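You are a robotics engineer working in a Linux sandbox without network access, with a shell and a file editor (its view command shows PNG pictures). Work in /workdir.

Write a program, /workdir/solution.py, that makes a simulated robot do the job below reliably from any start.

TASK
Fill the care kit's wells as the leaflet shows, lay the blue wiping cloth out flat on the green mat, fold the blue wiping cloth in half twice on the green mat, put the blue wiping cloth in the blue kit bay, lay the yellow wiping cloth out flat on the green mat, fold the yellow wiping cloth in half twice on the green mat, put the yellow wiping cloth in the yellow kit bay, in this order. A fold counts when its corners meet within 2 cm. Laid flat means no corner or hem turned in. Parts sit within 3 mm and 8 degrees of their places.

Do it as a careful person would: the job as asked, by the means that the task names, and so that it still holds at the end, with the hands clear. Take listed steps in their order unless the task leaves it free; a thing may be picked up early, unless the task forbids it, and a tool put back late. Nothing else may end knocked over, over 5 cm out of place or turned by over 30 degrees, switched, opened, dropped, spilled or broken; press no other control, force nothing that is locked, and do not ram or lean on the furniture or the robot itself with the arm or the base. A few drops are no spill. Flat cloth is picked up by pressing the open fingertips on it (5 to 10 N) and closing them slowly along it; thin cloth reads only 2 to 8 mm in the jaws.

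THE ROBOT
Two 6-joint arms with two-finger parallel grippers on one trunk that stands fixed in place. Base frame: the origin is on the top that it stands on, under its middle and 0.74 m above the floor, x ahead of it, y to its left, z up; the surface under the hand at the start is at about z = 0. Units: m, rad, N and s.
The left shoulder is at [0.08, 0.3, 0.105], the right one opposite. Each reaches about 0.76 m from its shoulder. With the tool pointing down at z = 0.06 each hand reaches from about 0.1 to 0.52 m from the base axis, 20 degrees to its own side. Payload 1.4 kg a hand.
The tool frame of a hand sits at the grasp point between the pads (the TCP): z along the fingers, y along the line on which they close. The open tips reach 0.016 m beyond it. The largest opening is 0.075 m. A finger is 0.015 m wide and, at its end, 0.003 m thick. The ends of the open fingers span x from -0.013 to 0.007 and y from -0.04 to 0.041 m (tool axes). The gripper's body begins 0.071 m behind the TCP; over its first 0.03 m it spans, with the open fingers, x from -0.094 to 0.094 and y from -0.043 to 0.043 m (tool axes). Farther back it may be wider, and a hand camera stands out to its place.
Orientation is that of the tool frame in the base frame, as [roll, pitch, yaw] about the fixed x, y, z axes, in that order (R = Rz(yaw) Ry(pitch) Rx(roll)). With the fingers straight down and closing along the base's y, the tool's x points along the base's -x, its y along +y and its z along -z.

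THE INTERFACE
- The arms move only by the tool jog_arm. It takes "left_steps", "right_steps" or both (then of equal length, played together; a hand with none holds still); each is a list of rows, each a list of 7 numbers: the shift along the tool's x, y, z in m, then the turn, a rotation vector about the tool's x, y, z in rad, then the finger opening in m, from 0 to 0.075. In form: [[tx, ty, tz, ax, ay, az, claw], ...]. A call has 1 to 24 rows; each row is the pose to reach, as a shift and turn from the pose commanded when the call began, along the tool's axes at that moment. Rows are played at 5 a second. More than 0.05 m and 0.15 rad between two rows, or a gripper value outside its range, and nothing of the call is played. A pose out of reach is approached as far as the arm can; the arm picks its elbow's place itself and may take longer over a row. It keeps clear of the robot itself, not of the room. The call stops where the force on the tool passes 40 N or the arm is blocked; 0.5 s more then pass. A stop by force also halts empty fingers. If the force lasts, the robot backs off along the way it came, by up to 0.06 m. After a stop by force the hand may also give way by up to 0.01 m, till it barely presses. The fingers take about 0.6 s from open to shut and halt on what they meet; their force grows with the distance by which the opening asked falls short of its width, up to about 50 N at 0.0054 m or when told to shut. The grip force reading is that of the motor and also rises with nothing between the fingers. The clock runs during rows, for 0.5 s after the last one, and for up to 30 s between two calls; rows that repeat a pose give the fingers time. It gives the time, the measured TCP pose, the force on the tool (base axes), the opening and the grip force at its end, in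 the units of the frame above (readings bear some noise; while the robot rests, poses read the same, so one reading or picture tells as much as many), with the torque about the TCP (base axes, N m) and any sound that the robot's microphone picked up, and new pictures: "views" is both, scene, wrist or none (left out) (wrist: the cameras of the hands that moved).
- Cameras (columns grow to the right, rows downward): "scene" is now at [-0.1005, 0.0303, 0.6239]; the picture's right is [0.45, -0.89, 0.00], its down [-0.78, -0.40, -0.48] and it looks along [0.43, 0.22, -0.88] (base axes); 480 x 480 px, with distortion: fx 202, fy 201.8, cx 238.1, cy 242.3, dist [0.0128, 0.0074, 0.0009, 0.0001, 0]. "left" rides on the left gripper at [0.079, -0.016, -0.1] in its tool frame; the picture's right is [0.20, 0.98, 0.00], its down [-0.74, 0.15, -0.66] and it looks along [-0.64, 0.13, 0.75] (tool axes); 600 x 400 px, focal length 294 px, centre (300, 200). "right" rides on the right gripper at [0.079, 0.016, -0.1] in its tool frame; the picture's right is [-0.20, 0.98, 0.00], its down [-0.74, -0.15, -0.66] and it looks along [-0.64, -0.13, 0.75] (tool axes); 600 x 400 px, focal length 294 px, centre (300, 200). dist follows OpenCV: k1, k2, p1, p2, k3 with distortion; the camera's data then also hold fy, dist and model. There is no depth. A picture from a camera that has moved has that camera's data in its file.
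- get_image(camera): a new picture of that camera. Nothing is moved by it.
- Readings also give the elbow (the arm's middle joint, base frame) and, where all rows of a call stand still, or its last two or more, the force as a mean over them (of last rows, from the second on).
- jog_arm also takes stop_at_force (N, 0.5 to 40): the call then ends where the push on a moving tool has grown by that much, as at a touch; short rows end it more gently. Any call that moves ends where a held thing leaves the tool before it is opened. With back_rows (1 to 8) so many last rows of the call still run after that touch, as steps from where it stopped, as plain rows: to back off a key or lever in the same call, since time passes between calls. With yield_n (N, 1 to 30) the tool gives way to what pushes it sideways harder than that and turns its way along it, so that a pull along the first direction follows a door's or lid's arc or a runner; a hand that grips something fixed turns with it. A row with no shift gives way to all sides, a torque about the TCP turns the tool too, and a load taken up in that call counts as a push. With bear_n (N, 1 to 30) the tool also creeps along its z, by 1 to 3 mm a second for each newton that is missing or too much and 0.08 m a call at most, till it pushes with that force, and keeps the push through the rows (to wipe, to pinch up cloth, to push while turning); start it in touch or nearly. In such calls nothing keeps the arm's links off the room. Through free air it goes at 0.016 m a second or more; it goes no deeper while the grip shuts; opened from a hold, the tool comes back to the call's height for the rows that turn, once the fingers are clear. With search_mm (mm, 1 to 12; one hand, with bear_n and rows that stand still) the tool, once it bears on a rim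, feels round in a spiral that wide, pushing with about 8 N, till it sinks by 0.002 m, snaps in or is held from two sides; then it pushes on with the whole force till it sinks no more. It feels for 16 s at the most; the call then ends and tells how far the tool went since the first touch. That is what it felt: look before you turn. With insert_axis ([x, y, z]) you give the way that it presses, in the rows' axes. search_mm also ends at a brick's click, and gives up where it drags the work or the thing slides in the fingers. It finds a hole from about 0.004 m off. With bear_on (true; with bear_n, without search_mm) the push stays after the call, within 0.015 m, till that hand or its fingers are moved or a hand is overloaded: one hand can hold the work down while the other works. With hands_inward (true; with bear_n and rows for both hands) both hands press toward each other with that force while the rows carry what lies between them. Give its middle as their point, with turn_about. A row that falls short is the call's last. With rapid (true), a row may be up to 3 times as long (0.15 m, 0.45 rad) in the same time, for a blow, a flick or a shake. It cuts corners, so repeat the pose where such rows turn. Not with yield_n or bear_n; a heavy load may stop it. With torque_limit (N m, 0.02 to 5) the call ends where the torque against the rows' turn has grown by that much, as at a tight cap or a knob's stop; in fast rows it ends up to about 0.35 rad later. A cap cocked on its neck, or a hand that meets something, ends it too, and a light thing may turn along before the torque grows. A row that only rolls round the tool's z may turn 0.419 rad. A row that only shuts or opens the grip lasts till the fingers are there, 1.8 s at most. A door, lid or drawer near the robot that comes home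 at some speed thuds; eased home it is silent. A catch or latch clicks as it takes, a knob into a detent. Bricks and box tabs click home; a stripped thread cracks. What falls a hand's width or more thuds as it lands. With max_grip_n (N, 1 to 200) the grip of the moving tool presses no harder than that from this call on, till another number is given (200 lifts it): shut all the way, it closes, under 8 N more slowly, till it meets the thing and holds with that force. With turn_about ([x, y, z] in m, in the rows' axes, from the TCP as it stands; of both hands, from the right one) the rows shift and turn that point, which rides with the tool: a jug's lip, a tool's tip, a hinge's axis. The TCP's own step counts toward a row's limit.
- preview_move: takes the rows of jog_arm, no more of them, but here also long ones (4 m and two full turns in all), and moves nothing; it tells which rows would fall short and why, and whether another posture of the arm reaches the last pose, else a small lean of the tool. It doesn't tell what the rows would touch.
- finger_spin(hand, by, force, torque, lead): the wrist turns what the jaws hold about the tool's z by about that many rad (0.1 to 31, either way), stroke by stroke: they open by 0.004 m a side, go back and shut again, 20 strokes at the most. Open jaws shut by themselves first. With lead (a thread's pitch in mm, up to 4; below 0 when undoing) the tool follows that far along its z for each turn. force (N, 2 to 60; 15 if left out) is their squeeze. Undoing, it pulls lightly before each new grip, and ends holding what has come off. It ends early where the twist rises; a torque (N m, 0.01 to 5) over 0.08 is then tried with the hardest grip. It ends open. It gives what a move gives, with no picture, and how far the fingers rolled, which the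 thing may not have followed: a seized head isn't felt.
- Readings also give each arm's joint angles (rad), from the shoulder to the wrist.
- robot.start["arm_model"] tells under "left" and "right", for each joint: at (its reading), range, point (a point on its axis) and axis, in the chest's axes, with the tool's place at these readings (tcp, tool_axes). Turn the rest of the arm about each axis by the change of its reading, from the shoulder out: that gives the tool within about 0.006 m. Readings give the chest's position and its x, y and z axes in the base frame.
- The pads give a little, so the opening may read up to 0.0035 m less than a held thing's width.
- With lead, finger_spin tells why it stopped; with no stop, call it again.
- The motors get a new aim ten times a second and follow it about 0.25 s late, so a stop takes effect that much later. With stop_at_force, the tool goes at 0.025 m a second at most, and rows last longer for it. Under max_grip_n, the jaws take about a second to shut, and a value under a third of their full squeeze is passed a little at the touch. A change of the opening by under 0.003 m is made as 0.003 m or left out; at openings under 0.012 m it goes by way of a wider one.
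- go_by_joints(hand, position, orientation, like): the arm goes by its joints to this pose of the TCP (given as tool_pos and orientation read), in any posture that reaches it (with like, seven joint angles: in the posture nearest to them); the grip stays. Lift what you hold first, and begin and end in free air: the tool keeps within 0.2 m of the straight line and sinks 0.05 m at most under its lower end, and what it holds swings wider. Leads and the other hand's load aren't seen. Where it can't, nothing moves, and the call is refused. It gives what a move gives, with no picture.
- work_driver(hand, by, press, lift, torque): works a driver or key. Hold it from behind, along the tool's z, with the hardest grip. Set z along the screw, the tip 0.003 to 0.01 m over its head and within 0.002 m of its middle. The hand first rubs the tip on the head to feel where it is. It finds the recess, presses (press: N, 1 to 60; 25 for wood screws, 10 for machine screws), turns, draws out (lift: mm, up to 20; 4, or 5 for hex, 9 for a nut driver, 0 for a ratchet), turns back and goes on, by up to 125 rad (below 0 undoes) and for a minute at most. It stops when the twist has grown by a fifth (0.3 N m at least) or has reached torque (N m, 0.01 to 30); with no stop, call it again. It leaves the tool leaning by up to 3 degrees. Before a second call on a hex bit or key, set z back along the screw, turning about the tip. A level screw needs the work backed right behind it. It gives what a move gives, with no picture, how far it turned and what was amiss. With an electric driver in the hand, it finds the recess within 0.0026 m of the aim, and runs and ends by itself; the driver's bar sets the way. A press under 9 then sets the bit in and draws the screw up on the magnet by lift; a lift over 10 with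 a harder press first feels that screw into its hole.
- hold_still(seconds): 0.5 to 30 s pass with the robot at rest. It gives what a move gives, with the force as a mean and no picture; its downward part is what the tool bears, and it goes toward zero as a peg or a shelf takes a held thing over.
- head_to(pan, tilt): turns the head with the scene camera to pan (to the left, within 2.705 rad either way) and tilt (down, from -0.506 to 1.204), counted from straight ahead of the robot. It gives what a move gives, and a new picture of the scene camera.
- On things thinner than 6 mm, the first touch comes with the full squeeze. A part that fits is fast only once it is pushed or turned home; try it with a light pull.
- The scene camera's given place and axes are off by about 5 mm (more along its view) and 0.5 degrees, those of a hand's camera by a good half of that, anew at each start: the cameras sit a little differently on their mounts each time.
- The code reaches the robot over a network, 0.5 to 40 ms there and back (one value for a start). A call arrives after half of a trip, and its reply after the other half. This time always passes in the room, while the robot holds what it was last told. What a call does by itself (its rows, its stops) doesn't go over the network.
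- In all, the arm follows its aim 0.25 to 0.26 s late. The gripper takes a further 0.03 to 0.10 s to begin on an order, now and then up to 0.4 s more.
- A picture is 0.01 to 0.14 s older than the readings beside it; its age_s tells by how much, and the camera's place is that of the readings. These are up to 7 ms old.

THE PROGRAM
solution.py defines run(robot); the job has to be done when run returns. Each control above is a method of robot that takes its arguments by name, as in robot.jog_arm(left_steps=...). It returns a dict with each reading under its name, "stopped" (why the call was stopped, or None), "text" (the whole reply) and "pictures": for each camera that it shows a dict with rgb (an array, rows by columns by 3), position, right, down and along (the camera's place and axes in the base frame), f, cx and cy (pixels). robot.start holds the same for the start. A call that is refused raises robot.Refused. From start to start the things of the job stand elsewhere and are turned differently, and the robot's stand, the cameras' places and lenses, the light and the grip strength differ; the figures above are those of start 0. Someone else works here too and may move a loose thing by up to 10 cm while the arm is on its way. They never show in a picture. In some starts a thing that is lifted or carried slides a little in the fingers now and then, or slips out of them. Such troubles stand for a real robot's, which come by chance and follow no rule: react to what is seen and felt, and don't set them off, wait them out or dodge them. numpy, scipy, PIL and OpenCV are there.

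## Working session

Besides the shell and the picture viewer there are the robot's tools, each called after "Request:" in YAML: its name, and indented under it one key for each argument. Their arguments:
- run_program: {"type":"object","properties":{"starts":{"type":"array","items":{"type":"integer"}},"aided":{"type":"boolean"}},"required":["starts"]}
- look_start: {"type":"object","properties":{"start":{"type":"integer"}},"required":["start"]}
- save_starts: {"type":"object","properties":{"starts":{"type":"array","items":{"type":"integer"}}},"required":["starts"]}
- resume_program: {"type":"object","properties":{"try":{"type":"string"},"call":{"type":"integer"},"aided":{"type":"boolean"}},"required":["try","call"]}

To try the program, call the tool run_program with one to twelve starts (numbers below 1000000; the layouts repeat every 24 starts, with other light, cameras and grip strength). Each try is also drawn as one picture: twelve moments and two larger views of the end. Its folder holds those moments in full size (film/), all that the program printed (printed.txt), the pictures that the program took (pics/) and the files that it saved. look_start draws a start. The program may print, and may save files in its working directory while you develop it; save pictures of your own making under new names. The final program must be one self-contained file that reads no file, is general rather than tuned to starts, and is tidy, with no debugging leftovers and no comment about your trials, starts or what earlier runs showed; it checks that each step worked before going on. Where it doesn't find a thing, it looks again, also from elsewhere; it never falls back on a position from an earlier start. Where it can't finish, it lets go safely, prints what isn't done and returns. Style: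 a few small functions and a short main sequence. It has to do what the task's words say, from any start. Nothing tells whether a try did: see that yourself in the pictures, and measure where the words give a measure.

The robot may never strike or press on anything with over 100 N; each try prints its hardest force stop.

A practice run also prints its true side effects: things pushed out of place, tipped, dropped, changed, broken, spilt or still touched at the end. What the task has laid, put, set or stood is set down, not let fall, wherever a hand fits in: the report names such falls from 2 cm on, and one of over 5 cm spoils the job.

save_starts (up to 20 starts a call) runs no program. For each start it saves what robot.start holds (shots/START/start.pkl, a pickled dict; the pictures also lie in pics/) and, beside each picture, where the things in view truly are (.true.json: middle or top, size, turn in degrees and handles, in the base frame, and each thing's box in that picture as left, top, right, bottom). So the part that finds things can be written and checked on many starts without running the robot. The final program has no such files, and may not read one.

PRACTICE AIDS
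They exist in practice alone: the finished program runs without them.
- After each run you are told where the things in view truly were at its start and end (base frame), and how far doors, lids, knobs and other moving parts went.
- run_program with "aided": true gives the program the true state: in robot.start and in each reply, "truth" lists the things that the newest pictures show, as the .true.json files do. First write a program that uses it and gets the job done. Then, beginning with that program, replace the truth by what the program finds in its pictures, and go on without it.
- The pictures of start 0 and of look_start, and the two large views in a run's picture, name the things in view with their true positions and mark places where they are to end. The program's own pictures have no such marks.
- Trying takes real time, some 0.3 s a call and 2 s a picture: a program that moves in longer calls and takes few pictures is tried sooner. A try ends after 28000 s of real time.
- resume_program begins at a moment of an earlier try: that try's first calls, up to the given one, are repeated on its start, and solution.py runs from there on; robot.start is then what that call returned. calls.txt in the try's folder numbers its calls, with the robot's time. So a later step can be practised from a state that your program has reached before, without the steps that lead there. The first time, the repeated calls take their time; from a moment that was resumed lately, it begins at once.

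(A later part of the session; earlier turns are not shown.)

```bash
cd /workdir; sed -n 330,664p src/cloth.py
```

```text
def yaws_abreast(rig, left, right):
    """The yaws of the hands at these poses, once the line between them has been turned to run from right to left."""
    turn = wrap(np.pi / 2 - heading(tip_of(left) - tip_of(right)))
    return turn + np.array([yaw_of(rig.left, left), yaw_of(rig.right, right)])


def abreast(rig, poses, span, *places):
    """The ways on which the hands, from these poses, carry the cloth `span` wide through the places (x, y, z, cant)."""
    yaws = np.radians(np.where(yaws_abreast(rig, *poses) > 0, (32, 135), (-70, -35)))
    places, cants = np.hsplit(np.array(places), [3])
    places[:, 1] -= max(abs(span - HEM_SPAN) - 0.022, 0)  # What hangs beyond the hands is kept off the tray.
    return {arm: rig.mat @ LAID_OUT @ hand_pose(places + (0, side * span / 2, 0), yaw, 0, np.sign(yaw) * cants[:, 0])
            for arm, side, yaw in zip(rig.arms, (1, -1), yaws)}


def room_for_both(rig, left, right):
    """Whether the hands keep clear of each other as they pinch at these poses and lift the cloth."""
    aloft = abreast(rig, (left, right), max(norm(tip_of(left) - tip_of(right)), 0.2), ALOFT)
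    return arms_apart(rig, {arm: [pose, raised(pose, 0.12), *between(raised(pose, 0.12), aloft[arm][0])]
                            for arm, pose in zip(rig.arms, (left, right))}) > 0.05


def choose_pair(rig, outline, luck):
    """Pinches for both hands, best at the two ends of a hem that was not laid down last; None if there are none."""
    corners = corners_of(outline)
    ways = [[(corner, way) for corner in corners for way in pinches_at(rig, arm, corner.point, corner.inward)]
            for arm in rig.arms]
    merits = {corner.index: corner.merit + luck.normal(0, 0.15) for corner in corners}
    pairs = []
    for (first, left), (second, right) in itertools.product(*ways):
        line, yaws = first.point - second.point, yaws_abreast(rig, left.pose, right.pose)
        around = CELL * abs(wrap(first.index - second.index, len(outline)))
        hem = abs(norm(line) - SIDE) < 0.035 and around < 1.15 * norm(line)
        diagonal = norm(line) > SIDE + 0.035 and min(first.merit, second.merit) > 0.5
        again = norm(apply(rig.mat @ LAID_OUT, SQUARE[:2]) - [first.point, second.point]).max() < 0.05
        merit = (merits[first.index] + merits[second.index] + 1.2 * hem - 1.5 * diagonal - again
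                 + 4 * min(norm(line), 0.26) + 0.3 * unit(line)[1]
                 - left.cost - right.cost - np.sum(0.2 * (yaws < 0) + 0.5 * (np.abs(yaws) > np.pi)))
        if norm(line) > 0.15 and unit(line)[1] > -0.3 + 0.6 * (line[0] > 0):
            pairs.append((merit, left, right))
    for _, left, right in sorted(pairs, key=lambda pair: -pair[0]):
        if room_for_both(rig, left.pose, right.pose):
            return dict(zip(rig.arms, (left, right)))
    return None


def lay_by_two(rig, pinches):
    """Lifts the cloth by two points, draws it taut between them and trails it back over the mat."""
    pinch(rig, pinches)
    poses = [arm.aim for arm in rig.arms]

    def hold(span, *places, **options):
        glide(rig, abreast(rig, poses, span, *places), **options)
        check_held(pinches)
        return norm(tip_of(rig.left.pose) - tip_of(rig.right.pose))

    glide(rig, {arm: [raised(arm.aim, 0.12)] for arm in rig.arms})
    for span in np.arange(max(norm(tip_of(poses[0]) - tip_of(poses[1])) - 0.01, 0.2), 1.5 * SIDE, 0.012):
        taut = hold(span, ALOFT)
        if span - taut > 0.006:
            break
    hold(taut, (0.237, 0, 0.32, 0), rest=2)
    hold(min(taut - 0.003, 0.35), (-0.05, 0, 0.04, 0.7 * CANT), (-0.137, 0, 0.01, CANT), speed=0.13)
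    release(rig, rig.arms)


def trail(rig, arm):
    """Lets the cloth hang from one hand, so that its folds fall open, and trails it over the mat."""
    places = np.array([(0.11, -0.4, 0.44), (0.11, -0.4, 0.37), (0.03, -0.04, 0.07), (0.02, 0, 0.011)])
    places[:, 1] += 0.13 if arm is rig.left else -0.06
    glide(rig, {arm: [raised(arm.aim, max(0, 0.16 - arm.aim[2, 3])), *rig.mat @ hand_pose(places, 0.3)]}, speed=0.2)
    release(rig, [arm])


def lay_by_one(rig, outline, luck):
    ways = [(corner.merit - way.cost + luck.normal(0, 0.15), arm, way) for corner in corners_of(outline)
            for arm in rig.arms for way in pinches_at(rig, arm, corner.point, corner.inward)]
    if not ways:
        raise Trouble("no edge of it is within reach")
    _, arm, way = max(ways, key=lambda each: each[0])
    rig.swing({other: rest_pose(other) for other in rig.arms if other is not arm})
    pinch(rig, {arm: way})
    trail(rig, arm)


def set_down(rig):
    """Lays whatever cloth a hand still holds aloft on the mat, lets go of it and lifts both hands clear."""
    carrier = next((arm for arm in rig.arms if holds_cloth(arm) and tip_of(arm.pose)[2] > 0.04), None)
    for arm in sorted(rig.arms, key=lambda arm: arm is carrier):
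        with contextlib.suppress(Trouble):
            trail(rig, arm) if arm is carrier else release(rig, [arm])
        with contextlib.suppress(Trouble):
            rise(rig, arm)
            if carrier:
                rig.swing({arm: rest_pose(arm)})


def sides_of(box):
    return norm(box - np.roll(box, -1, 0))


def box_of(rig, outline):
    """The corners of the outline's rectangle, as near left, near right, far right, far left."""
    box = rectangle_of(outline)[0]
    return box[np.argsort((heading(box - box.mean(0)) - heading(rig.mat[:, 1])) % (2 * np.pi))]


def well_placed(rig, box):
    """Whether the open cloth lies on the mat, clear of the tray, and where both hands can fold it."""
    return (np.abs(apply(np.linalg.inv(rig.mat), box)).max() < MAT_HALF + 0.002
            and apply(np.linalg.inv(rig.tray), box)[:, 1].max() < TRAY_BOX[2] - 0.028
            and norm(box[2] - rig.right.base) < 0.605 and norm(box[0] - rig.left.base) > 0.145)


def smooth_out(rig, colour, outline, tolerance):
    """Smooths the corners and hems of a cloth that lies open in its place. Gives its outline and whether it is flat."""
    for rounds in range(3):
        box, stray = box_of(rig, outline), rectangle_of(outline)[1]
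        if stray > 0.036 or np.abs(sides_of(box) - SIDE).max() > 0.025 or not well_placed(rig, box):
            break
        flaws = flaws_of(outline, box)
        shortfall = max(stray, SIDE - 0.003 - sides_of(box).min(), 2 * (SIDE - np.sqrt(area_of(outline))))
        if (rounds or not flaws) and shortfall < tolerance:
            return outline, True
        if rounds == 2 or not flaws:
            break
        for point, inward, short in flaws:
            smooth(rig, point, inward, np.clip(2 * short + 0.014, 0.04, 0.064))
        outline = sight_cloth(rig, colour, box.mean(0))
    return outline, False


def part_corners(rig, colour, outline):
    """If the cloth lies folded to a triangle, slides the upper corner off the lower one. Gives the outline."""
    ends = outline[list(divmod(norm(outline[:, None] - outline).argmax(), len(outline)))]
    areas = norm(np.cross(outline - ends[0], outline - ends[1])) / 2
    if norm(ends[0] - ends[1]) < 1.2 * SIDE or not 0.4 * SIDE ** 2 < area_of(outline) < 1.3 * areas.max():
        return outline
    apex = outline[areas.argmax()]
    inward = unit(ends.mean(0) - apex)
    drag(rig, apex + 0.035 * inward, 0.04 * inward)
    return sight_cloth(rig, colour, middle_of(outline))


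def lay_out(rig, colour, outline, luck, one_handed):
    """Takes the cloth up and lays it on the mat, more open than before if all goes well."""
    outline = part_corners(rig, colour, outline)
    if not one_handed and (pair := choose_pair(rig, outline, luck)):
        lay_by_two(rig, pair)
    else:
        lay_by_one(rig, outline, luck)


def sight_folded(rig, colour, expected):
    """The corners of the folded cloth, which has to have the shape of the rectangle `expected`."""
    outline = sight_cloth(rig, colour, expected.mean(0))
    box = box_of(rig, outline)
    if rectangle_of(outline)[1] > 0.025 or np.abs(sides_of(box) - sides_of(expected)).max() > 0.025:
        raise Trouble("the fold has not come out square")
    return box


def hems_at(box, index):
    """The directions in which the two sides leave this corner."""
    return unit(box[[index - 1, index - 3]] - box[index])


def sight_corner(rig, colour, box, index):
    """Takes a close look at one corner of the folded cloth; gives the corner of all layers together, and the top one's."""
    corner, ways = box[index], hems_at(box, index)
    view = rig.look_from(rig.left, corner + 0.03 * ways.sum(0) + 0.24 * UP, corner)
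    depths = [hem_depths(view, colour, corner + 0.018 * along, along, inward) for inward, along in (ways, ways[::-1])]
    return corner + np.transpose(depths) @ ways


def even_up(rig, colour, box, index, lower, offset=0):
    """Smooths one corner of the upper half and slides it to `offset` from the lower one, which was last seen at `lower`.

    Gives where the lower one is now."""
    ways = hems_at(box, index)
    for attempt in range(4):
        rim, top = sight_corner(rig, colour, box, index)
        lower = rim + np.clip(ways @ (lower - rim), 0, np.where(ways @ (top - rim) > 0.002, 0.004, 1)) @ ways
        miss = lower + offset - top
        if attempt == 0:
            smooth(rig, top, unit(ways.sum(0)))
        elif norm(miss) < 0.004 + 0.003 * attempt:
            return lower
        elif attempt < 3:
            drag(rig, top + 0.025 * ways.sum(0), miss)
    raise Trouble("its corners would not meet")


def close_corners(rig, colour, box, lowest):
    """Smooths the top of the twice-folded cloth until its corners meet the lowest one, with enough to spare for the way."""
    ways = hems_at(box, 2)
    smooth(rig, box[2] + FLAP_FROM_CORNER * ways[0], ways[1])
    rim, top = sight_corner(rig, colour, box, 2)
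    for attempt in range(3):
        behind = ways @ (top - rim)
        if attempt and behind.max() > 0.009:
            along, inward = ways[behind.argsort()]
            top = top - behind.max() * inward
            slide_out(rig, top + 0.02 * along, inward, behind.max())
        smooth(rig, top, unit(ways.sum(0)))
        rim, top = sight_corner(rig, colour, box, 2)
        if norm([rim - top, rim - lowest, top + LOST_ON_THE_WAY * ways.sum(0) - lowest]).max() < 0.013 + 0.002 * attempt:
            return
    raise Trouble("its corners would not meet")


def check_near_corners(rig, colour, box):
    """Checks that the twice-folded cloth's near corners meet as well, and that no pleat casts a shadow beside them."""
    rim, top = sight_corner(rig, colour, box, 1)
    view = rig.look(rig.left)
    pixels = view.project(box[1] + np.mgrid[0.024:0.085:0.001, 0.024:0.085:0.001].T @ hems_at(box, 1))
    cloth = ndimage.minimum_filter(view.label_at(pixels) == colour, 9)
    shading = ndimage.gaussian_gradient_magnitude(view.light_at(pixels), 1.2)
    if norm(top - rim) > 0.022 or np.percentile(shading * cloth, 99) > 0.045:
        raise Trouble("the second fold has a pleat in it")


def arch(first, last, profile, yaw, turn=0.0, cant=CANT):
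    """Hand poses between two points, from a profile of shares of the way and heights. The hand rolls over on the way."""
    shares, heights = np.transpose(profile)
    return hand_pose(first + np.outer(shares, last - first) + np.outer(heights, UP), yaw + turn * shares, 0, -cant * shares)


def corner_tip(outline, corner, inward):
    depths = (outline - corner) @ inward
    return outline[depths < depths.min() + 0.003].mean(0) - inward * (depths.min() + 0.003) / 2


def raise_flap(rig, point, inward):
    """Pinches the hem up at this point and leaves it standing, so that a finger can get under it later."""
    arm = rig.left
    pinch(rig, {arm: best_pinch(rig, arm, point, inward, depth=0.03, step=0.0006)})
    rig.set_grip(arm, [0.016, 0.016])
    glide(rig, {arm: [raised(arm.aim, 0.05)]}, speed=0.08)


def fold_across(rig, outline, box):
    """Brings the near corners on to the far ones, a hand on each."""
    inward = unit(box.mean(0) - box)
    pinches = {arm: best_pinch(rig, arm, corner_tip(outline, corner, way), way, (0, 1, 0))
               for arm, corner, way in zip(rig.arms, box, inward)}
    pinch(rig, pinches)
    yaws = np.array([yaw_of(arm, way.pose) for arm, way in pinches.items()])
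    turns = wrap(heading(inward[[3, 2]]) - np.pi / 2 - [0.2, 0] - yaws)

    def carry(inset, *profile, **options):
        ends = box + np.sqrt(2) * inset * inward
        glide(rig, {arm: arch(ends[index], ends[3 - index] + TOP_LEAD[index], profile, yaws[index], turns[index], (0.7, 0.4)[index])
                    for index, arm in enumerate(rig.arms)}, **options)
        check_held(rig.arms)

    carry(0.008, (0.05, 0.025), (0.3, 0.08), (0.5, 0.09), speed=0.1, rest=1)
    taut = norm(tip_of(rig.left.pose) - tip_of(rig.right.pose))
    carry((SIDE - taut) / 2 + 0.002, (0.6, 0.065), (0.85, 0.022), (1, 0.008), speed=0.06, rest=4)
    release(rig, rig.arms)


def fold_along(rig, box, left, right):
    """Brings the left edge on to the right one, so that the lower half's corners `left` and `right` meet."""
    arm, (_, down_left), (down_right, _) = rig.left, hems_at(box, 3), hems_at(box, 2)
    first = box[3] + ((left - box[3]) @ down_left + FLAP_FROM_CORNER) * down_left
    last = right + FLAP_FROM_CORNER * down_right
    inward = unit(last - first)
    pinch(rig, {arm: best_pinch(rig, arm, first, inward, (1, 0, 0), depth=0.034, step=0.0012)})
    profile = (0.05, 0.025), (0.25, 0.044), (0.5, 0.05), (0.7, 0.04), (0.87, 0.028), (1, 0.012)
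    way = arch(first + 0.032 * inward, last - 0.021 * inward, profile, yaw_of(arm, arm.aim), cant=0.95)
    glide(rig, {arm: way}, speed=0.08, rest=3)
    check_held([arm])
    release(rig, [arm])


def fold_twice(rig, colour, outline):
    """Folds the flat cloth away from the robot and then to the right; gives the corners of the square that is left."""
    flat = box_of(rig, outline)
    right, left = outline[KDTree(outline).query(flat[2:])[1]]
    inward, along = hems_at(flat, 3)
    left = left + 0.005 * along  # The flap takes up this much of the hem.
    raise_flap(rig, flat[3] + (FLAP_FROM_CORNER + 0.006) * along, inward)
    fold_across(rig, outline, flat)
    half = sight_folded(rig, colour, (flat + flat[[3, 2, 2, 3]]) / 2)
    left = even_up(rig, colour, half, 3, left, offset=0.006 * inward - 0.002 * along)
    right = even_up(rig, colour, half, 2, right)
    half = sight_folded(rig, colour, half)
    fold_along(rig, half, left, right)
    quarter = sight_folded(rig, colour, (half + half[[1, 1, 2, 2]]) / 2)
    close_corners(rig, colour, quarter, right)
    check_near_corners(rig, colour, quarter)
    return sight_folded(rig, colour, quarter)


def check_in_bay(rig, colour):
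    """Checks that none of the cloth shows on the bay's rim or beyond it."""
    bay = rig.tray @ level(BAY_X[colour], 0)
    rise(rig, rig.left)
    view = rig.look_from(rig.left, apply(bay, (0, -0.03, 0.32)), bay[:3, 3])
    rim = box_outline(*(BAY_HALF + 0.004) * np.array([-1, 1, -1, 1]), 30)[0] + TRAY_TOP * UP
    if (view.label_at(view.project(apply(bay, rim))) == colour).mean() > 0.2:
        raise Trouble("it lies across the rim of its bay")


def put_in_bay(rig, colour, box):
    """Draws the folded cloth over the tray's rim by the corner where its folds meet, steering it like a trailer."""
    arm, inward = rig.left, unit(box[2] - box[0])
    find_tray_again(rig)
    pinch(rig, {arm: best_pinch(rig, arm, box[0] + 0.002 * inward, inward, (1, 0, 0), step=0.002)})
    ends = np.array([tip_of(arm.aim), apply(rig.tray, (BAY_X[colour] - 0.056, 0.062, TRAY_FLOOR + 0.012))])
    ways = np.array([-inward, rig.tray[:3, :3] @ ahead(2.255)])
    axle, shares = CubicHermiteSpline((0, 1), ends - DRAWBAR * ways, 0.45 * ways), np.linspace(0.04, 1, 25)
    ways, lifts = unit(axle(shares, 1)), np.interp(shares, (0, 0.3, 0.85, 1), (0, 0.04, 0.035, 0))
    glide(rig, {arm: hand_pose(axle(shares) + DRAWBAR * ways + np.outer(lifts, UP), heading(ways) - np.pi / 2)},
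          speed=0.08, rest=2)
    check_held([arm])
    release(rig, [arm])
    check_in_bay(rig, colour)


def stow_cloth(rig, colour):
    """Lays the cloth out until it is flat, folds it and puts it in its bay; begins again where a step has gone wrong."""
    luck, guess = np.random.default_rng(colour), None
    for rounds in range(1, 60):
        try:
            outline, guess = sight_cloth(rig, colour, guess), rig.mat[:3, 3]
            outline, flat = smooth_out(rig, colour, outline, min(0.009 + 0.0002 * rounds, 0.014))
            if flat:
                return put_in_bay(rig, colour, fold_twice(rig, colour, outline))
            lay_out(rig, colour, outline, luck, rounds % 7 == 0 and area_of(outline) < 0.55 * SIDE ** 2)
        except Trouble as trouble:
            print(f"Laying the cloth out again: {trouble}.")
            set_down(rig)
    raise Trouble("it would not lie flat and stay folded")
```

```bash
cd /workdir; sed -n 1,574p src/core.py | cut -c1-140 | head -c 29900
```

```text
"""Fills the care kit's wells, then spreads, folds and stows the two wiping cloths."""
import contextlib
import itertools
from collections import namedtuple

import cv2
import numpy as np
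from scipy import ndimage
from scipy.interpolate import CubicHermiteSpline
from scipy.spatial import KDTree
from scipy.spatial.transform import Rotation

UP = np.array([0.0, 0.0, 1.0])
OPEN = 0.075
TIP = np.array([-0.003, 0.0, 0.016])
MAT_HALF, MAT_TOP = 0.185, 0.002
HEAD_POLE = np.array([-0.02, 0.0, 0.0])

# The tray's frame lies midway between its bays: x towards the blue bay, y towards the wells.
TRAY_BOX, TRAY_TOP, TRAY_FLOOR = (-0.196, 0.196, -0.0985, 0.1825), 0.024, 0.0045
BAY_HALF, PAD_HALF, WELL_ROW, WELL_PLAY = 0.095, 0.091, 0.142, 0.0008
HIDDEN, SHADE, BLACK, WHITE, RED, ORANGE, YELLOW, GREEN, DEEP_GREEN, BLUE, PURPLE = range(11)
BAY_X = {BLUE: 0.097, YELLOW: -0.097}

# The parts in the leaflet's order. A band is (foot, top, half length, half width, colour).
Part = namedtuple("Part", "name well_x round grip_z bands")
PARTS = (
    Part("cleaner bottle", -0.1627, True, 0.058, ((0, .033, .021, .021, BLUE), (.033, .074, .021, .021, WHITE),
                                                  (.074, .082, .021, .021, BLUE), (.094, .110, .011, .011, WHITE))),
    Part("defoamer bottle", -0.1038, True, 0.040, ((0, .023, .016, .016, ORANGE), (.023, .054, .016, .016, WHITE),
                                                   (.054, .061, .016, .016, ORANGE), (.070, .085, .010, .010, BLACK))),
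    Part("test strip tube", -0.0528, True, 0.050, ((0, .029, .013, .013, YELLOW), (.029, .056, .013, .013, WHITE),
                                                   (.056, .062, .013, .013, YELLOW), (.062, .074, .014, .014, WHITE))),
    Part("grease pot", 0.0063, True, 0.022, ((0, .033, .023, .023, WHITE), (.033, .044, .024, .024, RED))),
    Part("drain stopper", 0.0712, True, 0.022, ((0, .027, .018, .018, BLACK), (.027, .040, .0203, .0203, BLACK))),
    Part("fuse case", 0.1242, False, 0.024, ((0, .036, .022, .011, PURPLE), (.036, .046, .023, .012, PURPLE))),
    Part("hand brush", 0.1722, False, 0.019, ((0, .028, .028, .015, DEEP_GREEN), (.028, .044, .025, .012, WHITE))),
)


class Trouble(Exception):
    """A step did not come out as it should."""


# ---------------------------------------------------------------- geometry

def frame(shift=(0, 0, 0), turn=(0, 0, 0)):
    """Homogeneous transforms from shifts and rotation vectors; both may be stacks."""
    shift, turn = np.broadcast_arrays(np.asarray(shift, float), np.asarray(turn, float))
    out = np.zeros(shift.shape[:-1] + (4, 4))
    out[..., :3, :3] = Rotation.from_rotvec(turn.reshape(-1, 3).copy()).as_matrix().reshape(turn.shape + (3,))
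    out[..., :3, 3], out[..., 3, 3] = shift, 1
    return out


def level(x, y, yaw=0.0, z=0.0):
    return frame((x, y, z), (0, 0, yaw))


def apply(pose, points):
    return np.asarray(points) @ np.swapaxes(pose[..., :3, :3], -1, -2) + (
        pose[..., :3, 3] if np.ndim(points) == 1 else pose[..., None, :3, 3])


def turn_of(pose):
    return Rotation.from_matrix(pose[..., :3, :3]).as_rotvec()


def raised(pose, by):
    return frame(UP * by) @ pose


def heading(vector):
    return np.arctan2(vector[..., 1], vector[..., 0])


def ahead(yaw):
    return np.stack([np.cos(yaw), np.sin(yaw), np.zeros_like(yaw)], -1)


def wrap(angle, period=2 * np.pi):
    return (angle + period / 2) % period - period / 2


def norm(vector):
    return np.linalg.norm(vector, axis=-1)


def unit(vector):
    return vector / (norm(vector)[..., None] + 1e-12)


def hand_pose(tip, yaw, tilt=0.0, cant=0.0):
    """The tool with its fingertips at `tip` and its camera facing `yaw`. The fingers point that way by `tilt`,
    and to the right of it by `cant`."""
    yaw, tilt, cant = (np.asarray(angle, float)[..., None] for angle in (yaw, tilt, cant))
    return frame(tip, yaw * UP) @ frame(turn=cant * [-1, 0, 0]) @ frame(turn=(np.pi - tilt) * [0, 1, 0]) @ frame(-TIP)


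def tip_of(pose):
    return apply(pose, TIP)


def between(first, last, count=8):
    """`count` poses on the straight way from `first` (left out) to `last`."""
    share = np.arange(1, count + 1)[:, None] / count
    step = np.linalg.inv(first) @ last
    return first @ frame(share * step[:3, 3], share * turn_of(step))


# ---------------------------------------------------------------- arms

class Arm:
    """One arm's kinematics, as read and as corrected by the errors that the pictures reveal."""
    JOINTS = [0, 1, 3, 4, 5, 6]
    STIFFNESS = np.array([80, 80, 80, 10, 10, 10])
    STRAIGHT_ELBOW = 0.24
    # Joint zeros, sag, backlash, the base's place and the camera's mount.
    ERROR_SPREAD = np.r_[.008, .012, .015, .03, .03, .03, [.015] * 3, [.05] * 3, [.002] * 6,
                         [.003] * 3, .006, .015, .004, [.003] * 3, [.005] * 3]

    def __init__(self, side, start, errors):
        self.side, self.errors = side, errors
        model, chest = start["arm_model"][side], np.array(start["chest position"])
        self.at, self.limits, self.axes = (np.array(model[key])[self.JOINTS] for key in ("at", "range", "axis"))
        self.points = np.array(model["point"])[self.JOINTS] + chest
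        self.tool = frame(model["tcp"] + chest, Rotation.from_matrix(np.transpose(model["tool_axes"])).as_rotvec())
        self.base = self.points[0] * [1, 1, 0]
        self.straighten()
        self.read(start)
        self.mount = np.linalg.inv(self.chain(self.q)[-1] @ self.tool) @ camera_pose(start["pictures"][side])
        self.command, self.goal, self.grip = self.q, self.q, OPEN

    def straighten(self):
        """Restates the model with the arm pointing ahead and the wrist in its plane, as `inverse` needs it."""
        straight = np.r_[0, self.at[1:4], self.limits[4].mean(), 0]
        links = self.chain(straight)
        self.points = np.array([apply(link, point) for link, point in zip(links, self.points)])
        self.axes = np.array([link[:3, :3] @ axis for link, axis in zip(links, self.axes)])
        self.at, self.tool = straight, links[-1] @ self.tool
        self.wrist = self.points[5] + self.axes[5] * ((self.points[4] - self.points[5]) @ self.axes[5])

    def read(self, reply):
        self.q = np.array(reply[self.side + "_joint angles"])[self.JOINTS]
        self.width = reply[self.side + "_gripper_width"]

    def chain(self, q):
        turns = frame(self.points, (q - self.at)[..., None] * self.axes) @ frame(-self.points)
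        return list(itertools.accumulate(np.moveaxis(turns, -3, 0), np.matmul))

    def inverse(self, pose):
        """Joint angles for poses as read; NaN where the arm is too short."""
        wrist = apply(pose @ np.linalg.inv(self.tool), self.wrist) - self.base
        swing = heading(wrist)
        rest = (np.linalg.inv(frame(turn=swing[..., None] * UP) @ self.tool) @ pose)[..., :3, :3]
        pitch = np.arctan2(rest[..., 0, 2], rest[..., 2, 2])
        yaw, roll = np.arcsin(-rest[..., 1, 2].clip(-1, 1)), np.arctan2(rest[..., 1, 0], rest[..., 1, 1])
        knots = (np.vstack([self.points[1:4], self.wrist]) - self.base) @ [1, 0, 1j]
        upper, fore, hand = np.diff(knots)
        span = norm(wrist[..., :2]) + 1j * wrist[..., 2] - hand * np.exp(-1j * pitch) - knots[0]
        with np.errstate(invalid="ignore"):
            bend = np.arccos((abs(upper) ** 2 + abs(span) ** 2 - abs(fore) ** 2) / (2 * abs(upper) * abs(span)))
            elbow = abs(upper) * np.exp(1j * (np.angle(span) + bend))
            first, second = np.angle(upper / elbow), np.angle(fore / (span - elbow))
        signs = np.sign([self.axes[0, 2], 1, 1, 1, self.axes[4] @ self.tool[:3, 0], self.axes[5] @ self.tool[:3, 2]])
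        return self.at + signs * np.stack([swing, first, second - first, pitch - second, yaw, roll], -1)

    def levers(self, q, spot, force):
        """The joints' torques that make this spot of the hand push with that force."""
        links = self.chain(q)
        return np.stack([np.cross(link[..., :3, :3] @ axis, apply(links[-1], spot) - apply(link, point)) @ force
                         for link, point, axis in zip(links, self.points, self.axes)], -1)

    def windup(self, force):
        """How far the soft joints have to be sent beyond their goal for the fingertips to push with this force."""
        return self.levers(self.goal, apply(self.tool, TIP), force) / self.STIFFNESS

    def true_pose(self, q, errors=None, lag=0.0):
        zero, sag, backlash, base, _ = np.split(self.errors if errors is None else errors, 5, -1)
        levers = self.levers(q, self.wrist + 0.06 * self.tool[:3, 2], -UP)
        bent = self.chain(q + zero + sag * levers + backlash * np.tanh(lag / 0.002))[-1] @ self.tool
        return frame(self.base + base[..., :3], base[..., 3:]) @ frame(-self.base) @ bent

    def camera(self, errors):
        mount = frame(errors[..., 24:27], errors[..., 27:30])
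        return self.true_pose(self.q, errors, self.command - self.q) @ self.mount @ mount

    @property
    def pose(self):
        """Where the tool truly is."""
        return self.true_pose(self.q, lag=self.command - self.q)

    @property
    def aim(self):
        """Where the tool was last sent."""
        return self.true_pose(self.goal)

    def solve(self, pose):
        """Joint angles that truly bring the tool to these poses."""
        q = self.inverse(pose)
        for _ in range(3):
            near = np.where(np.isnan(q), self.at, q)
            q = self.inverse(self.chain(near)[-1] @ self.tool @ np.linalg.inv(self.true_pose(near)) @ pose)
        return q

    def leeway(self, pose):
        """How far the hand stays from the arm's own base and from the head's pole at these poses."""
        spots = apply(pose, [self.mount[:3, 3], 0 * UP, *itertools.product((-0.09, 0.005), (-0.05, 0.05), [-0.07])])
        from_base = (spots - self.base - UP * spots[..., 2:].clip(max=0.1)) * [1, 0.8, 1]
        return np.minimum(norm(from_base), norm((spots - HEAD_POLE)[..., :2])).min(-1) - 0.094

    def room(self, pose):
        """How far (about rad) the arm stays from its limits at these poses; below zero where they are out of reach."""
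        q = self.solve(pose)
        ends = (np.minimum(q - self.limits[:, 0], self.limits[:, 1] - q) - [0, 0, .2, 0, .2, 0]).min(-1)
        return np.nan_to_num(np.min([ends, (q[..., 2] - self.STRAIGHT_ELBOW) / 5, 10 * self.leeway(pose)], 0), nan=-9.0)

    def unwound(self, pose, room):
        """These poses, turned about the fingers as far as the wrist's roll needs."""
        for _ in range(2):
            roll = self.inverse(pose)[..., 5]
            pose = pose @ frame(TIP, (roll.clip(*self.limits[5] + [room, -room]) - roll)[..., None]
                                * (self.axes[5] @ self.tool[:3, :3])) @ frame(-TIP)
        return pose

    def leaned(self, pose, room=0.04):
        """These poses, with the fingers leaning in or out about their tips as far as the joints need."""
        if (self.room(pose) >= room).all():
            return pose
        tip = tip_of(pose)
        leans = np.multiply.outer(np.radians(sorted(range(-40, 100), key=abs)), unit(np.cross(tip - self.base, UP)))
        poses = self.unwound(frame(tip, leans) @ frame(-tip) @ pose, room + 0.07)
        rooms = self.room(poses).clip(max=room)
        if (beyond := rooms.max(0) < -0.1).any():
            raise Trouble(f"the {self.side} hand does not reach {tip[beyond][0].round(2)}")
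        return np.take_along_axis(poses, (rooms - 0.03 * norm(leans)).argmax(0)[None, ..., None, None], 0)[0]

    def rows(self, path, grips):
        steps = np.linalg.inv(self.chain(self.command)[-1] @ self.tool) @ self.chain(path)[-1] @ self.tool
        return np.c_[steps[:, :3, 3], turn_of(steps), np.clip(grips, 0, OPEN)].tolist()


# ---------------------------------------------------------------- pictures

def camera_pose(picture):
    axes = np.transpose([picture["right"], picture["down"], picture["along"]])
    return frame(picture["position"], Rotation.from_matrix(axes).as_rotvec())


def colour_labels(rgb):
    hue, saturation, value = cv2.split(cv2.cvtColor(rgb / np.float32(255), cv2.COLOR_RGB2HSV))
    by_hue = np.array([RED, ORANGE, YELLOW, GREEN, BLUE, PURPLE, RED], np.uint8)
    labels = by_hue[np.digitize(hue, [9, 33, 75, 180, 238, 310])]
    plain = (saturation < np.where(labels == BLUE, 0.42, 0.3)) | (saturation * value < np.where(labels == BLUE, .13, .08))
    labels[plain] = np.where(value[plain] < 0.43, BLACK, WHITE)
    if (green := labels == GREEN).sum() > 2000:
        vivid = saturation + 0.3 * (value / np.median(value[green]) - 1).clip(0)
        labels[green & (vivid > np.percentile(saturation[green], 30) + 0.15)] = DEEP_GREEN
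    return labels


def finger_corners(width, side):
    """The corners of one finger in the tool's frame."""
    ends = (((-0.008, 0.002), 0.003, 0.016), ((-0.075, 0.010), 0.026, -0.062), ((-0.09, 0.008), 0.022, -0.085))
    return np.array([(x, side * (width / 2 + y), z) for xs, thick, z in ends for x in xs for y in (0, thick)])


class View:
    """A picture with its colours labelled and its camera's true pose."""

    def __init__(self, picture, arm=None):
        self.focal = np.array([picture["f"], picture.get("fy", picture["f"])])
        self.centre = np.array([picture["cx"], picture["cy"]]) - 0.5
        self.pose, rgb = camera_pose(picture), np.ascontiguousarray(picture["rgb"])
        if "dist" in picture:
            matrix = np.vstack([np.c_[np.diag(self.focal), self.centre], [0, 0, 1]])
            rgb = cv2.undistort(rgb, matrix, np.array(picture["dist"], float))
        self.rgb = cv2.GaussianBlur(rgb.astype(np.float32), (0, 0), 0.7)
        self.labels = colour_labels(self.rgb)
        if arm:
            self.hide_hand(self.pose @ np.linalg.inv(arm.mount @ frame(arm.errors[24:27], arm.errors[27:])), arm.width)

    def hide_hand(self, tool, width):
        near = np.zeros(self.labels.shape, np.uint8)
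        near[int(0.8 * len(near)):] = 1
        for side in (-1, 1):
            outline = self.project(apply(tool, finger_corners(width, side)))
            cv2.fillConvexPoly(near, cv2.convexHull(outline.astype(np.int32)), 1)
        dark = (self.labels == BLACK) & (cv2.dilate(near, np.ones((21, 21))) > 0)
        self.labels[dark | (cv2.erode(near, np.ones((13, 13))) > 0)] = HIDDEN

    @property
    def eye(self):
        return self.pose[:3, 3]

    def project(self, points, pose=None):
        local = apply(np.linalg.inv(self.pose if pose is None else pose), points)
        return (local[..., :2] / np.maximum(local[..., 2:], 1e-4) * self.focal + self.centre).clip(-9999, 9999)

    def label_at(self, pixels):
        column, row = np.moveaxis(np.rint(pixels).astype(int), -1, 0)
        rows, columns = self.labels.shape
        inside = (column >= 0) & (column < columns) & (row >= 0) & (row < rows)
        return np.where(inside, self.labels[row.clip(0, rows - 1), column.clip(0, columns - 1)], HIDDEN)

    def light_at(self, pixels):
        return ndimage.map_coordinates(np.log1p(self.rgb.mean(2)), np.moveaxis(pixels, -1, 0)[::-1], order=1)

    def edges(self, points, tangents, outward, colours, reach):
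        """Seeks each model point's edge within `reach` pixels. SHADE stands for an edge that is darker inside.

        Gives which edges were found, their pixels and their normals."""
        pixels = self.project(points)
        normals = unit((self.project(points + 1e-4 * tangents) - pixels) @ [[0, 1], [-1, 0]])
        normals *= np.sign(((self.project(points + 1e-4 * outward) - pixels) * normals).sum(1))[:, None]
        offsets = np.arange(-np.ceil(reach) - 3, np.ceil(reach) + 3.1, 0.5)
        track = (pixels[:, None] + normals[:, None] * offsets[:, None]).astype(np.float32)
        rgb, labels = cv2.remap(self.rgb, track, None, cv2.INTER_LINEAR), self.label_at(track)
        change, inner, outer, own = rgb[:, 7:-5] - rgb[:, 5:-7], labels[:, :-12], labels[:, 12:], colours[:, None]
        strength = np.where(own == SHADE, change.mean(2), np.abs(change) @ [0.3, 0.5, 0.2])
        beside = np.where(own == GREEN, outer < YELLOW, (outer != own) | (own == DEEP_GREEN))
        fits = np.where(own == SHADE, np.maximum(inner, outer) <= WHITE, (inner == own) & beside)
        fits &= (np.minimum(inner, outer) != HIDDEN) & (strength >= ndimage.maximum_filter1d(strength, 3).clip(4))
        best = np.where(fits, strength, 0)[:, 1:-1].argmax(1) + 1
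        every = np.arange(len(points))
        before, peak, after = (strength[every, best + k] for k in (-1, 0, 1))
        offset = offsets[best + 6] + 0.25 * (before - after) / np.minimum(before - 2 * peak + after, -1e-6)
        found = fits[every, best]
        return found, (pixels + normals * offset[:, None])[found], normals[found]


def robust_step(slopes, misses, stiffness, drift, reach):
    """A change of parameters that removes the pixel misses, held back by a prior and deaf to outliers."""
    step = np.zeros(len(drift))
    for scale in reach * np.array([1, 0.5, 0.25, 0.15, 0.15]):
        weights = 1 / (1 + ((misses + slopes @ step) / scale) ** 2) ** 2 / max(1, reach / 4) ** 2
        certainty = stiffness + slopes.T @ (slopes * weights[:, None])
        step = -np.linalg.solve(certainty, slopes.T @ (weights * misses) + stiffness @ drift)
    return step, certainty


def box_outline(left, right, near, far, count):
    """Points on a rectangle's sides, clear of its corners, and their outward directions."""
    outward = np.repeat(ahead(np.arange(4) * np.pi / 2).round(), count, 0)
    square = outward + np.cross(UP, outward) * np.tile(np.linspace(-0.85, 0.85, count), 4)[:, None]
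    return square * [(right - left) / 2, (far - near) / 2, 0] + [(left + right) / 2, (near + far) / 2, 0], outward


def mat_edges(eye):
    points, outward = box_outline(-MAT_HALF, MAT_HALF, -MAT_HALF, MAT_HALF, 40)
    points[:, 2] = np.where(((eye - points) * outward).sum(1) < 0, MAT_TOP, 0)
    return points, outward, np.full(len(points), GREEN)


def tray_edges(eye):
    points, outward = box_outline(*TRAY_BOX, 30)
    points[:, 2] = np.where(((eye - points) * outward).sum(1) < 0, TRAY_TOP, 0)
    edges = [(points, outward, SHADE)]
    for colour, x in BAY_X.items():
        points, outward = box_outline(x - PAD_HALF, x + PAD_HALF, -PAD_HALF, PAD_HALF, 16)
        seen = ((eye - points) * outward).sum(1) < 0.1 * eye[2]
        edges.append((points[seen] + UP * TRAY_FLOOR, outward[seen], colour))
    for part in PARTS:
        along, across = np.add(part.bands[0][2:4], WELL_PLAY)
        ring = ahead(np.arange(20) * np.pi / 10)
        points, outward = (ring * along, ring) if part.round else box_outline(-across, across, -along, along, 5)
        edges.append((points + [part.well_x, WELL_ROW, TRAY_TOP], outward, SHADE))
    points, outward, colours = zip(*edges)
    return np.vstack(points), np.vstack(outward), np.repeat(colours, [len(group) for group in points])


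# ---------------------------------------------------------------- the robot at its table

class Rig:
    """Moves the arms and takes pictures. Each picture of the mat or the tray refines one joint estimate of
    their places and of the arms' and cameras' errors."""
    LEFT, RIGHT, SCENE, MAT, TRAY, SHOT = (slice(a, b) for a, b in itertools.pairwise((0, 30, 60, 66, 69, 72, 78)))
    SPREAD = np.r_[Arm.ERROR_SPREAD, Arm.ERROR_SPREAD, .006, .006, .012, [.01] * 3, [.02, .02, .06] * 2,
                   [.0007] * 3, [.003] * 3]

    def __init__(self, robot):
        self.robot = robot
        self.state, self.doubt = np.zeros(len(self.SPREAD)), np.diag(self.SPREAD ** 2)
        self.left = Arm("left", robot.start, self.state[self.LEFT])
        self.right = Arm("right", robot.start, self.state[self.RIGHT])
        self.arms = (self.left, self.right)

    @property
    def mat(self):
        return level(*self.state[self.MAT])

    @property
    def tray(self):
        return level(*self.state[self.TRAY])

    def snap(self, arm=None):
        name = arm.side if arm else "scene"
        return View(self.robot.get_image(camera=name)["pictures"][name], arm)

    def look(self, arm=None):
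        return self.register(self.snap(arm), arm)

    def register(self, view, arm):
        """Fits the edges of the mat and the tray to the view, and gives it back with its true pose."""
        given = view.pose

        def camera(state):
            scene, shot = state[..., self.SCENE], state[..., self.SHOT]
            pose = (arm.camera(state[..., self.LEFT if arm is self.left else self.RIGHT]) if arm
                    else given @ frame(scene[..., :3], scene[..., 3:]))
            return pose @ frame(shot[..., :3], shot[..., 3:])

        self.state[self.SHOT] = self.doubt[self.SHOT] = self.doubt[:, self.SHOT] = 0
        self.doubt[self.SHOT, self.SHOT] = np.diag(self.SPREAD[self.SHOT] ** 2)
        prior, stiffness = self.state.copy(), np.linalg.inv(self.doubt)
        for reach in (32, 16, 8, 4, 3, 2.5):
            states = self.state + 1e-6 * np.eye(len(prior) + 1, len(prior), -1)
            cameras = camera(states)
            view.pose = cameras[0]
            misses = np.hstack([self.edge_misses(view, cameras, states[:, part], model, reach)
                                for part, model in ((self.MAT, mat_edges), (self.TRAY, tray_edges))])
            slopes = (misses[1:] - misses[0]).T / 1e-6
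            expected = np.sqrt(((slopes @ self.doubt) * slopes).sum(1))
            likely = np.abs(misses[0] - slopes @ (self.state - prior)) < 3.5 * expected + 1
            step, certainty = robust_step(slopes[likely], misses[0, likely], stiffness, self.state - prior, reach)
            self.state += step
        self.doubt, view.pose = np.linalg.inv(certainty), camera(self.state)
        return view

    @staticmethod
    def edge_misses(view, cameras, places, model, reach):
        places = frame(places * [1, 1, 0], places * UP)
        local, outward, colours = model(apply(np.linalg.inv(places[0]), view.eye))
        if reach > 8:
            local, outward, colours = (values[colours != SHADE] for values in (local, outward, colours))
        outward = outward @ places[0, :3, :3].T
        found, pixels, normals = view.edges(apply(places[0], local), np.cross(UP, outward), outward, colours, reach)
        return ((view.project(apply(places, local[found]), cameras) - pixels) * normals).sum(-1)

    def jog(self, **arguments):
        try:
            reply = self.robot.jog_arm(**arguments)
        except self.robot.Refused as refusal:
            raise Trouble(f"the robot refused a move: {refusal}") from refusal
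        for arm in self.arms:
            arm.read(reply)
        return reply

    def rebase(self, arm):
        """Makes the measured pose the commanded one, after a move that the robot has cut short."""
        pose = arm.chain(arm.q)[-1] @ arm.tool
        with contextlib.suppress(self.robot.Refused):
            self.robot.go_by_joints(hand=arm.side, position=pose[:3, 3].tolist(),
                                    orientation=Rotation.from_matrix(pose[:3, :3]).as_euler("xyz").tolist())

    def play(self, paths, grips=None, trimmed=False, **options):
        """Plays joint paths, one for each arm that moves. `trimmed` keeps the correction that `settle` found."""
        count = len(next(iter(paths.values())))
        grips = {arm: np.broadcast_to((grips or {}).get(arm, arm.grip), count) for arm in paths}
        trims = {arm: (arm.command - arm.goal) * trimmed for arm in paths}
        paths = {arm: np.clip(path, *(arm.limits + [0.005, -0.005]).T) for arm, path in paths.items()}
        for chunk in np.array_split(np.arange(count), -(-count // 24)):
            rows = {arm.side + "_steps": arm.rows(path[chunk] + trims[arm], grips[arm][chunk])
                    for arm, path in paths.items()}
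            reply = self.jog(**rows, **options)
            short = "out of reach" in reply["text"]
            stopped = reply["stopped"] or short and "the robot cut a move short"
            for arm, path in paths.items():
                if short:
                    self.rebase(arm)
                arm.goal, arm.grip = arm.q if stopped else path[chunk[-1]], grips[arm][chunk[-1]]
                arm.command = arm.q if stopped else arm.goal + trims[arm]
            if stopped:
                raise Trouble(stopped)

    def follow(self, paths, speed=0.15, grips=None, rest=0, **options):
        """Plays finely spaced joint paths at this speed of the faster hand, then rests for so many rows."""
        if any(np.isnan(path).any() for path in paths.values()):
            raise Trouble("a move leads out of reach")
        tools = np.array([arm.chain(path)[-1] @ arm.tool for arm, path in paths.items()])
        steps = np.linalg.inv(tools[:, :-1]) @ tools[:, 1:]
        turns = norm(turn_of(steps.reshape(-1, 4, 4))).reshape(len(paths), -1)
        clock = np.r_[0, np.cumsum(np.maximum(norm(steps[..., :3, 3]) * 5 / speed, turns / 0.13).max(0) + 1e-9)]
        ticks = np.r_[np.linspace(0, clock[-1], int(clock[-1]) + 2)[1:], [clock[-1]] * rest]
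        self.play({arm: np.transpose([np.interp(ticks, clock, angles) for angles in path.T])
                   for arm, path in paths.items()}, grips, **options)

    def move(self, ways, room=0.01, **options):
        """Takes the hands in straight lines through their poses; they lean wherever the reach needs it."""
        poses = {arm: np.concatenate([*map(between, [arm.aim, *way], way)]) for arm, way in ways.items()}
        self.follow({arm: np.vstack([arm.goal, arm.solve(arm.leaned(way, room))]) for arm, way in poses.items()}, **options)

    def swing(self, poses, grips=None):
        """Takes each arm to its pose by turning the joints evenly; for free air."""
        self.follow({arm: np.linspace(arm.command, arm.solve(pose), 30) for arm, pose in poses.items()}, 0.23, grips, 1)

    def set_grip(self, arm, widths, **options):
        self.play({arm: np.tile(arm.goal, (len(widths), 1))}, {arm: widths}, trimmed=True, **options)

    def press(self, arms, force):
        """Has the fingertips push with this force from where they are, until the next move that is not `trimmed`."""
        goals = {arm: arm.goal for arm in arms}
        self.play({arm: arm.goal + [arm.windup(force * UP / 2), arm.windup(force)] for arm in arms})
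        for arm, goal in goals.items():
            arm.goal = goal

    def settle(self, arm):
        """Works the joints' friction and the load's sag off, until the fingertips are where they were sent."""
        goal, tip = arm.goal, tip_of(arm.aim)
        for _ in range(4):
            if norm(tip_of(arm.pose) - tip) < 0.0012:
                break
            self.play({arm: (arm.command + 0.7 * np.clip(goal - arm.q, -0.03, 0.03))[None]})
        arm.goal = goal

    def viewpoint(self, arm, eye, target):
        """A pose that shows `target` in the free part of the hand's picture, from `eye` or a little lower."""
        for drop in np.arange(0, 0.15, 0.02):
            place = np.asarray(eye) - UP * drop
            sight = unit(np.asarray(target) - place)
            facing = Rotation.align_vectors([sight], [[0, -0.22, 1]])[0].as_rotvec()
            rolls = np.linspace(0, 2 * np.pi, 72, endpoint=False)[:, None] * sight
            poses = frame(place, rolls) @ frame(turn=facing) @ np.linalg.inv(arm.mount)
            poses = poses[arm.room(poses) > 0.04]
            if len(poses):
                return poses[np.abs(arm.solve(poses) - arm.goal).max(1).argmin()]
        raise Trouble(f"the {arm.side} camera cannot look at {np.round(target, 2)}")

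    def look_from(self, arm, eye, target):
        self.swing({arm: self.viewpoint(arm, eye, target)}, {arm: OPEN})
        return self.look(arm)


def patches(view, colour, height):
    """The patches of one colour on the table, seen at that height, as (area, points), the largest first."""
    step = 0.004
    grid = np.stack(np.meshgrid(np.arange(0, 0.65, step), np.arange(-0.5, 0.95, step), [height]), -1)[:, :, 0]
    marks, count = ndimage.label(ndimage.binary_opening(view.label_at(view.project(grid)) == colour))
    found = [grid[marks == mark] for mark in range(1, count + 1)]
    return sorted(((len(points) * step ** 2, points) for points in found), key=lambda patch: -patch[0])


def find_square(view, colour, side, fill):
    """The middle and the turn of a square patch of that colour and size, or None."""
    for area, points in patches(view, colour, MAT_TOP):
        middle, sides, angle = cv2.minAreaRect(points[:, :2].astype(np.float32))
        if np.abs(np.divide(sides, side) - 1).max() < 0.17 and area > fill * np.prod(sides):
            return np.r_[middle, wrap(np.radians(angle), np.pi / 2)]
    return None


def find_mat_and_tray(rig):
    """Finds both in the scene camera's picture, with the left arm turned out of its way."""
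    rig.robot.head_to(pan=0.35, tilt=1.0)
    rig.move({arm: [arm.leaned(raised(arm.aim, 0.1))] for arm in rig.arms})
    squares = {}
    for swing in (-0.7, 0.9, -0.95, 0.5):
        rig.swing({rig.left: hand_pose(rig.left.base + 0.48 * ahead(swing) + 0.2 * UP, swing, 0.65)})
        view = rig.snap()
        for colour, side, fill in ((GREEN, 2 * MAT_HALF, 0.6), (BLUE, 2 * PAD_HALF, 0.7), (YELLOW, 2 * PAD_HALF, 0.7)):
            square = find_square(view, colour, side, fill)
            if square is not None:
                squares[colour] = square
        if len(squares) == 3 and abs(norm((squares[BLUE] - squares[YELLOW])[:2]) - 2 * BAY_X[BLUE]) < 0.03:
            rig.state[rig.MAT] = squares[GREEN]
            rig.state[rig.TRAY] = *(squares[BLUE] + squares[YELLOW])[:2] / 2, heading(squares[BLUE] - squares[YELLOW])
            return rig.register(view, None)
    raise Trouble("the mat and the tray were not found")


def find_tray_again(rig):
    """Fits the tray anew from above, in cas
```

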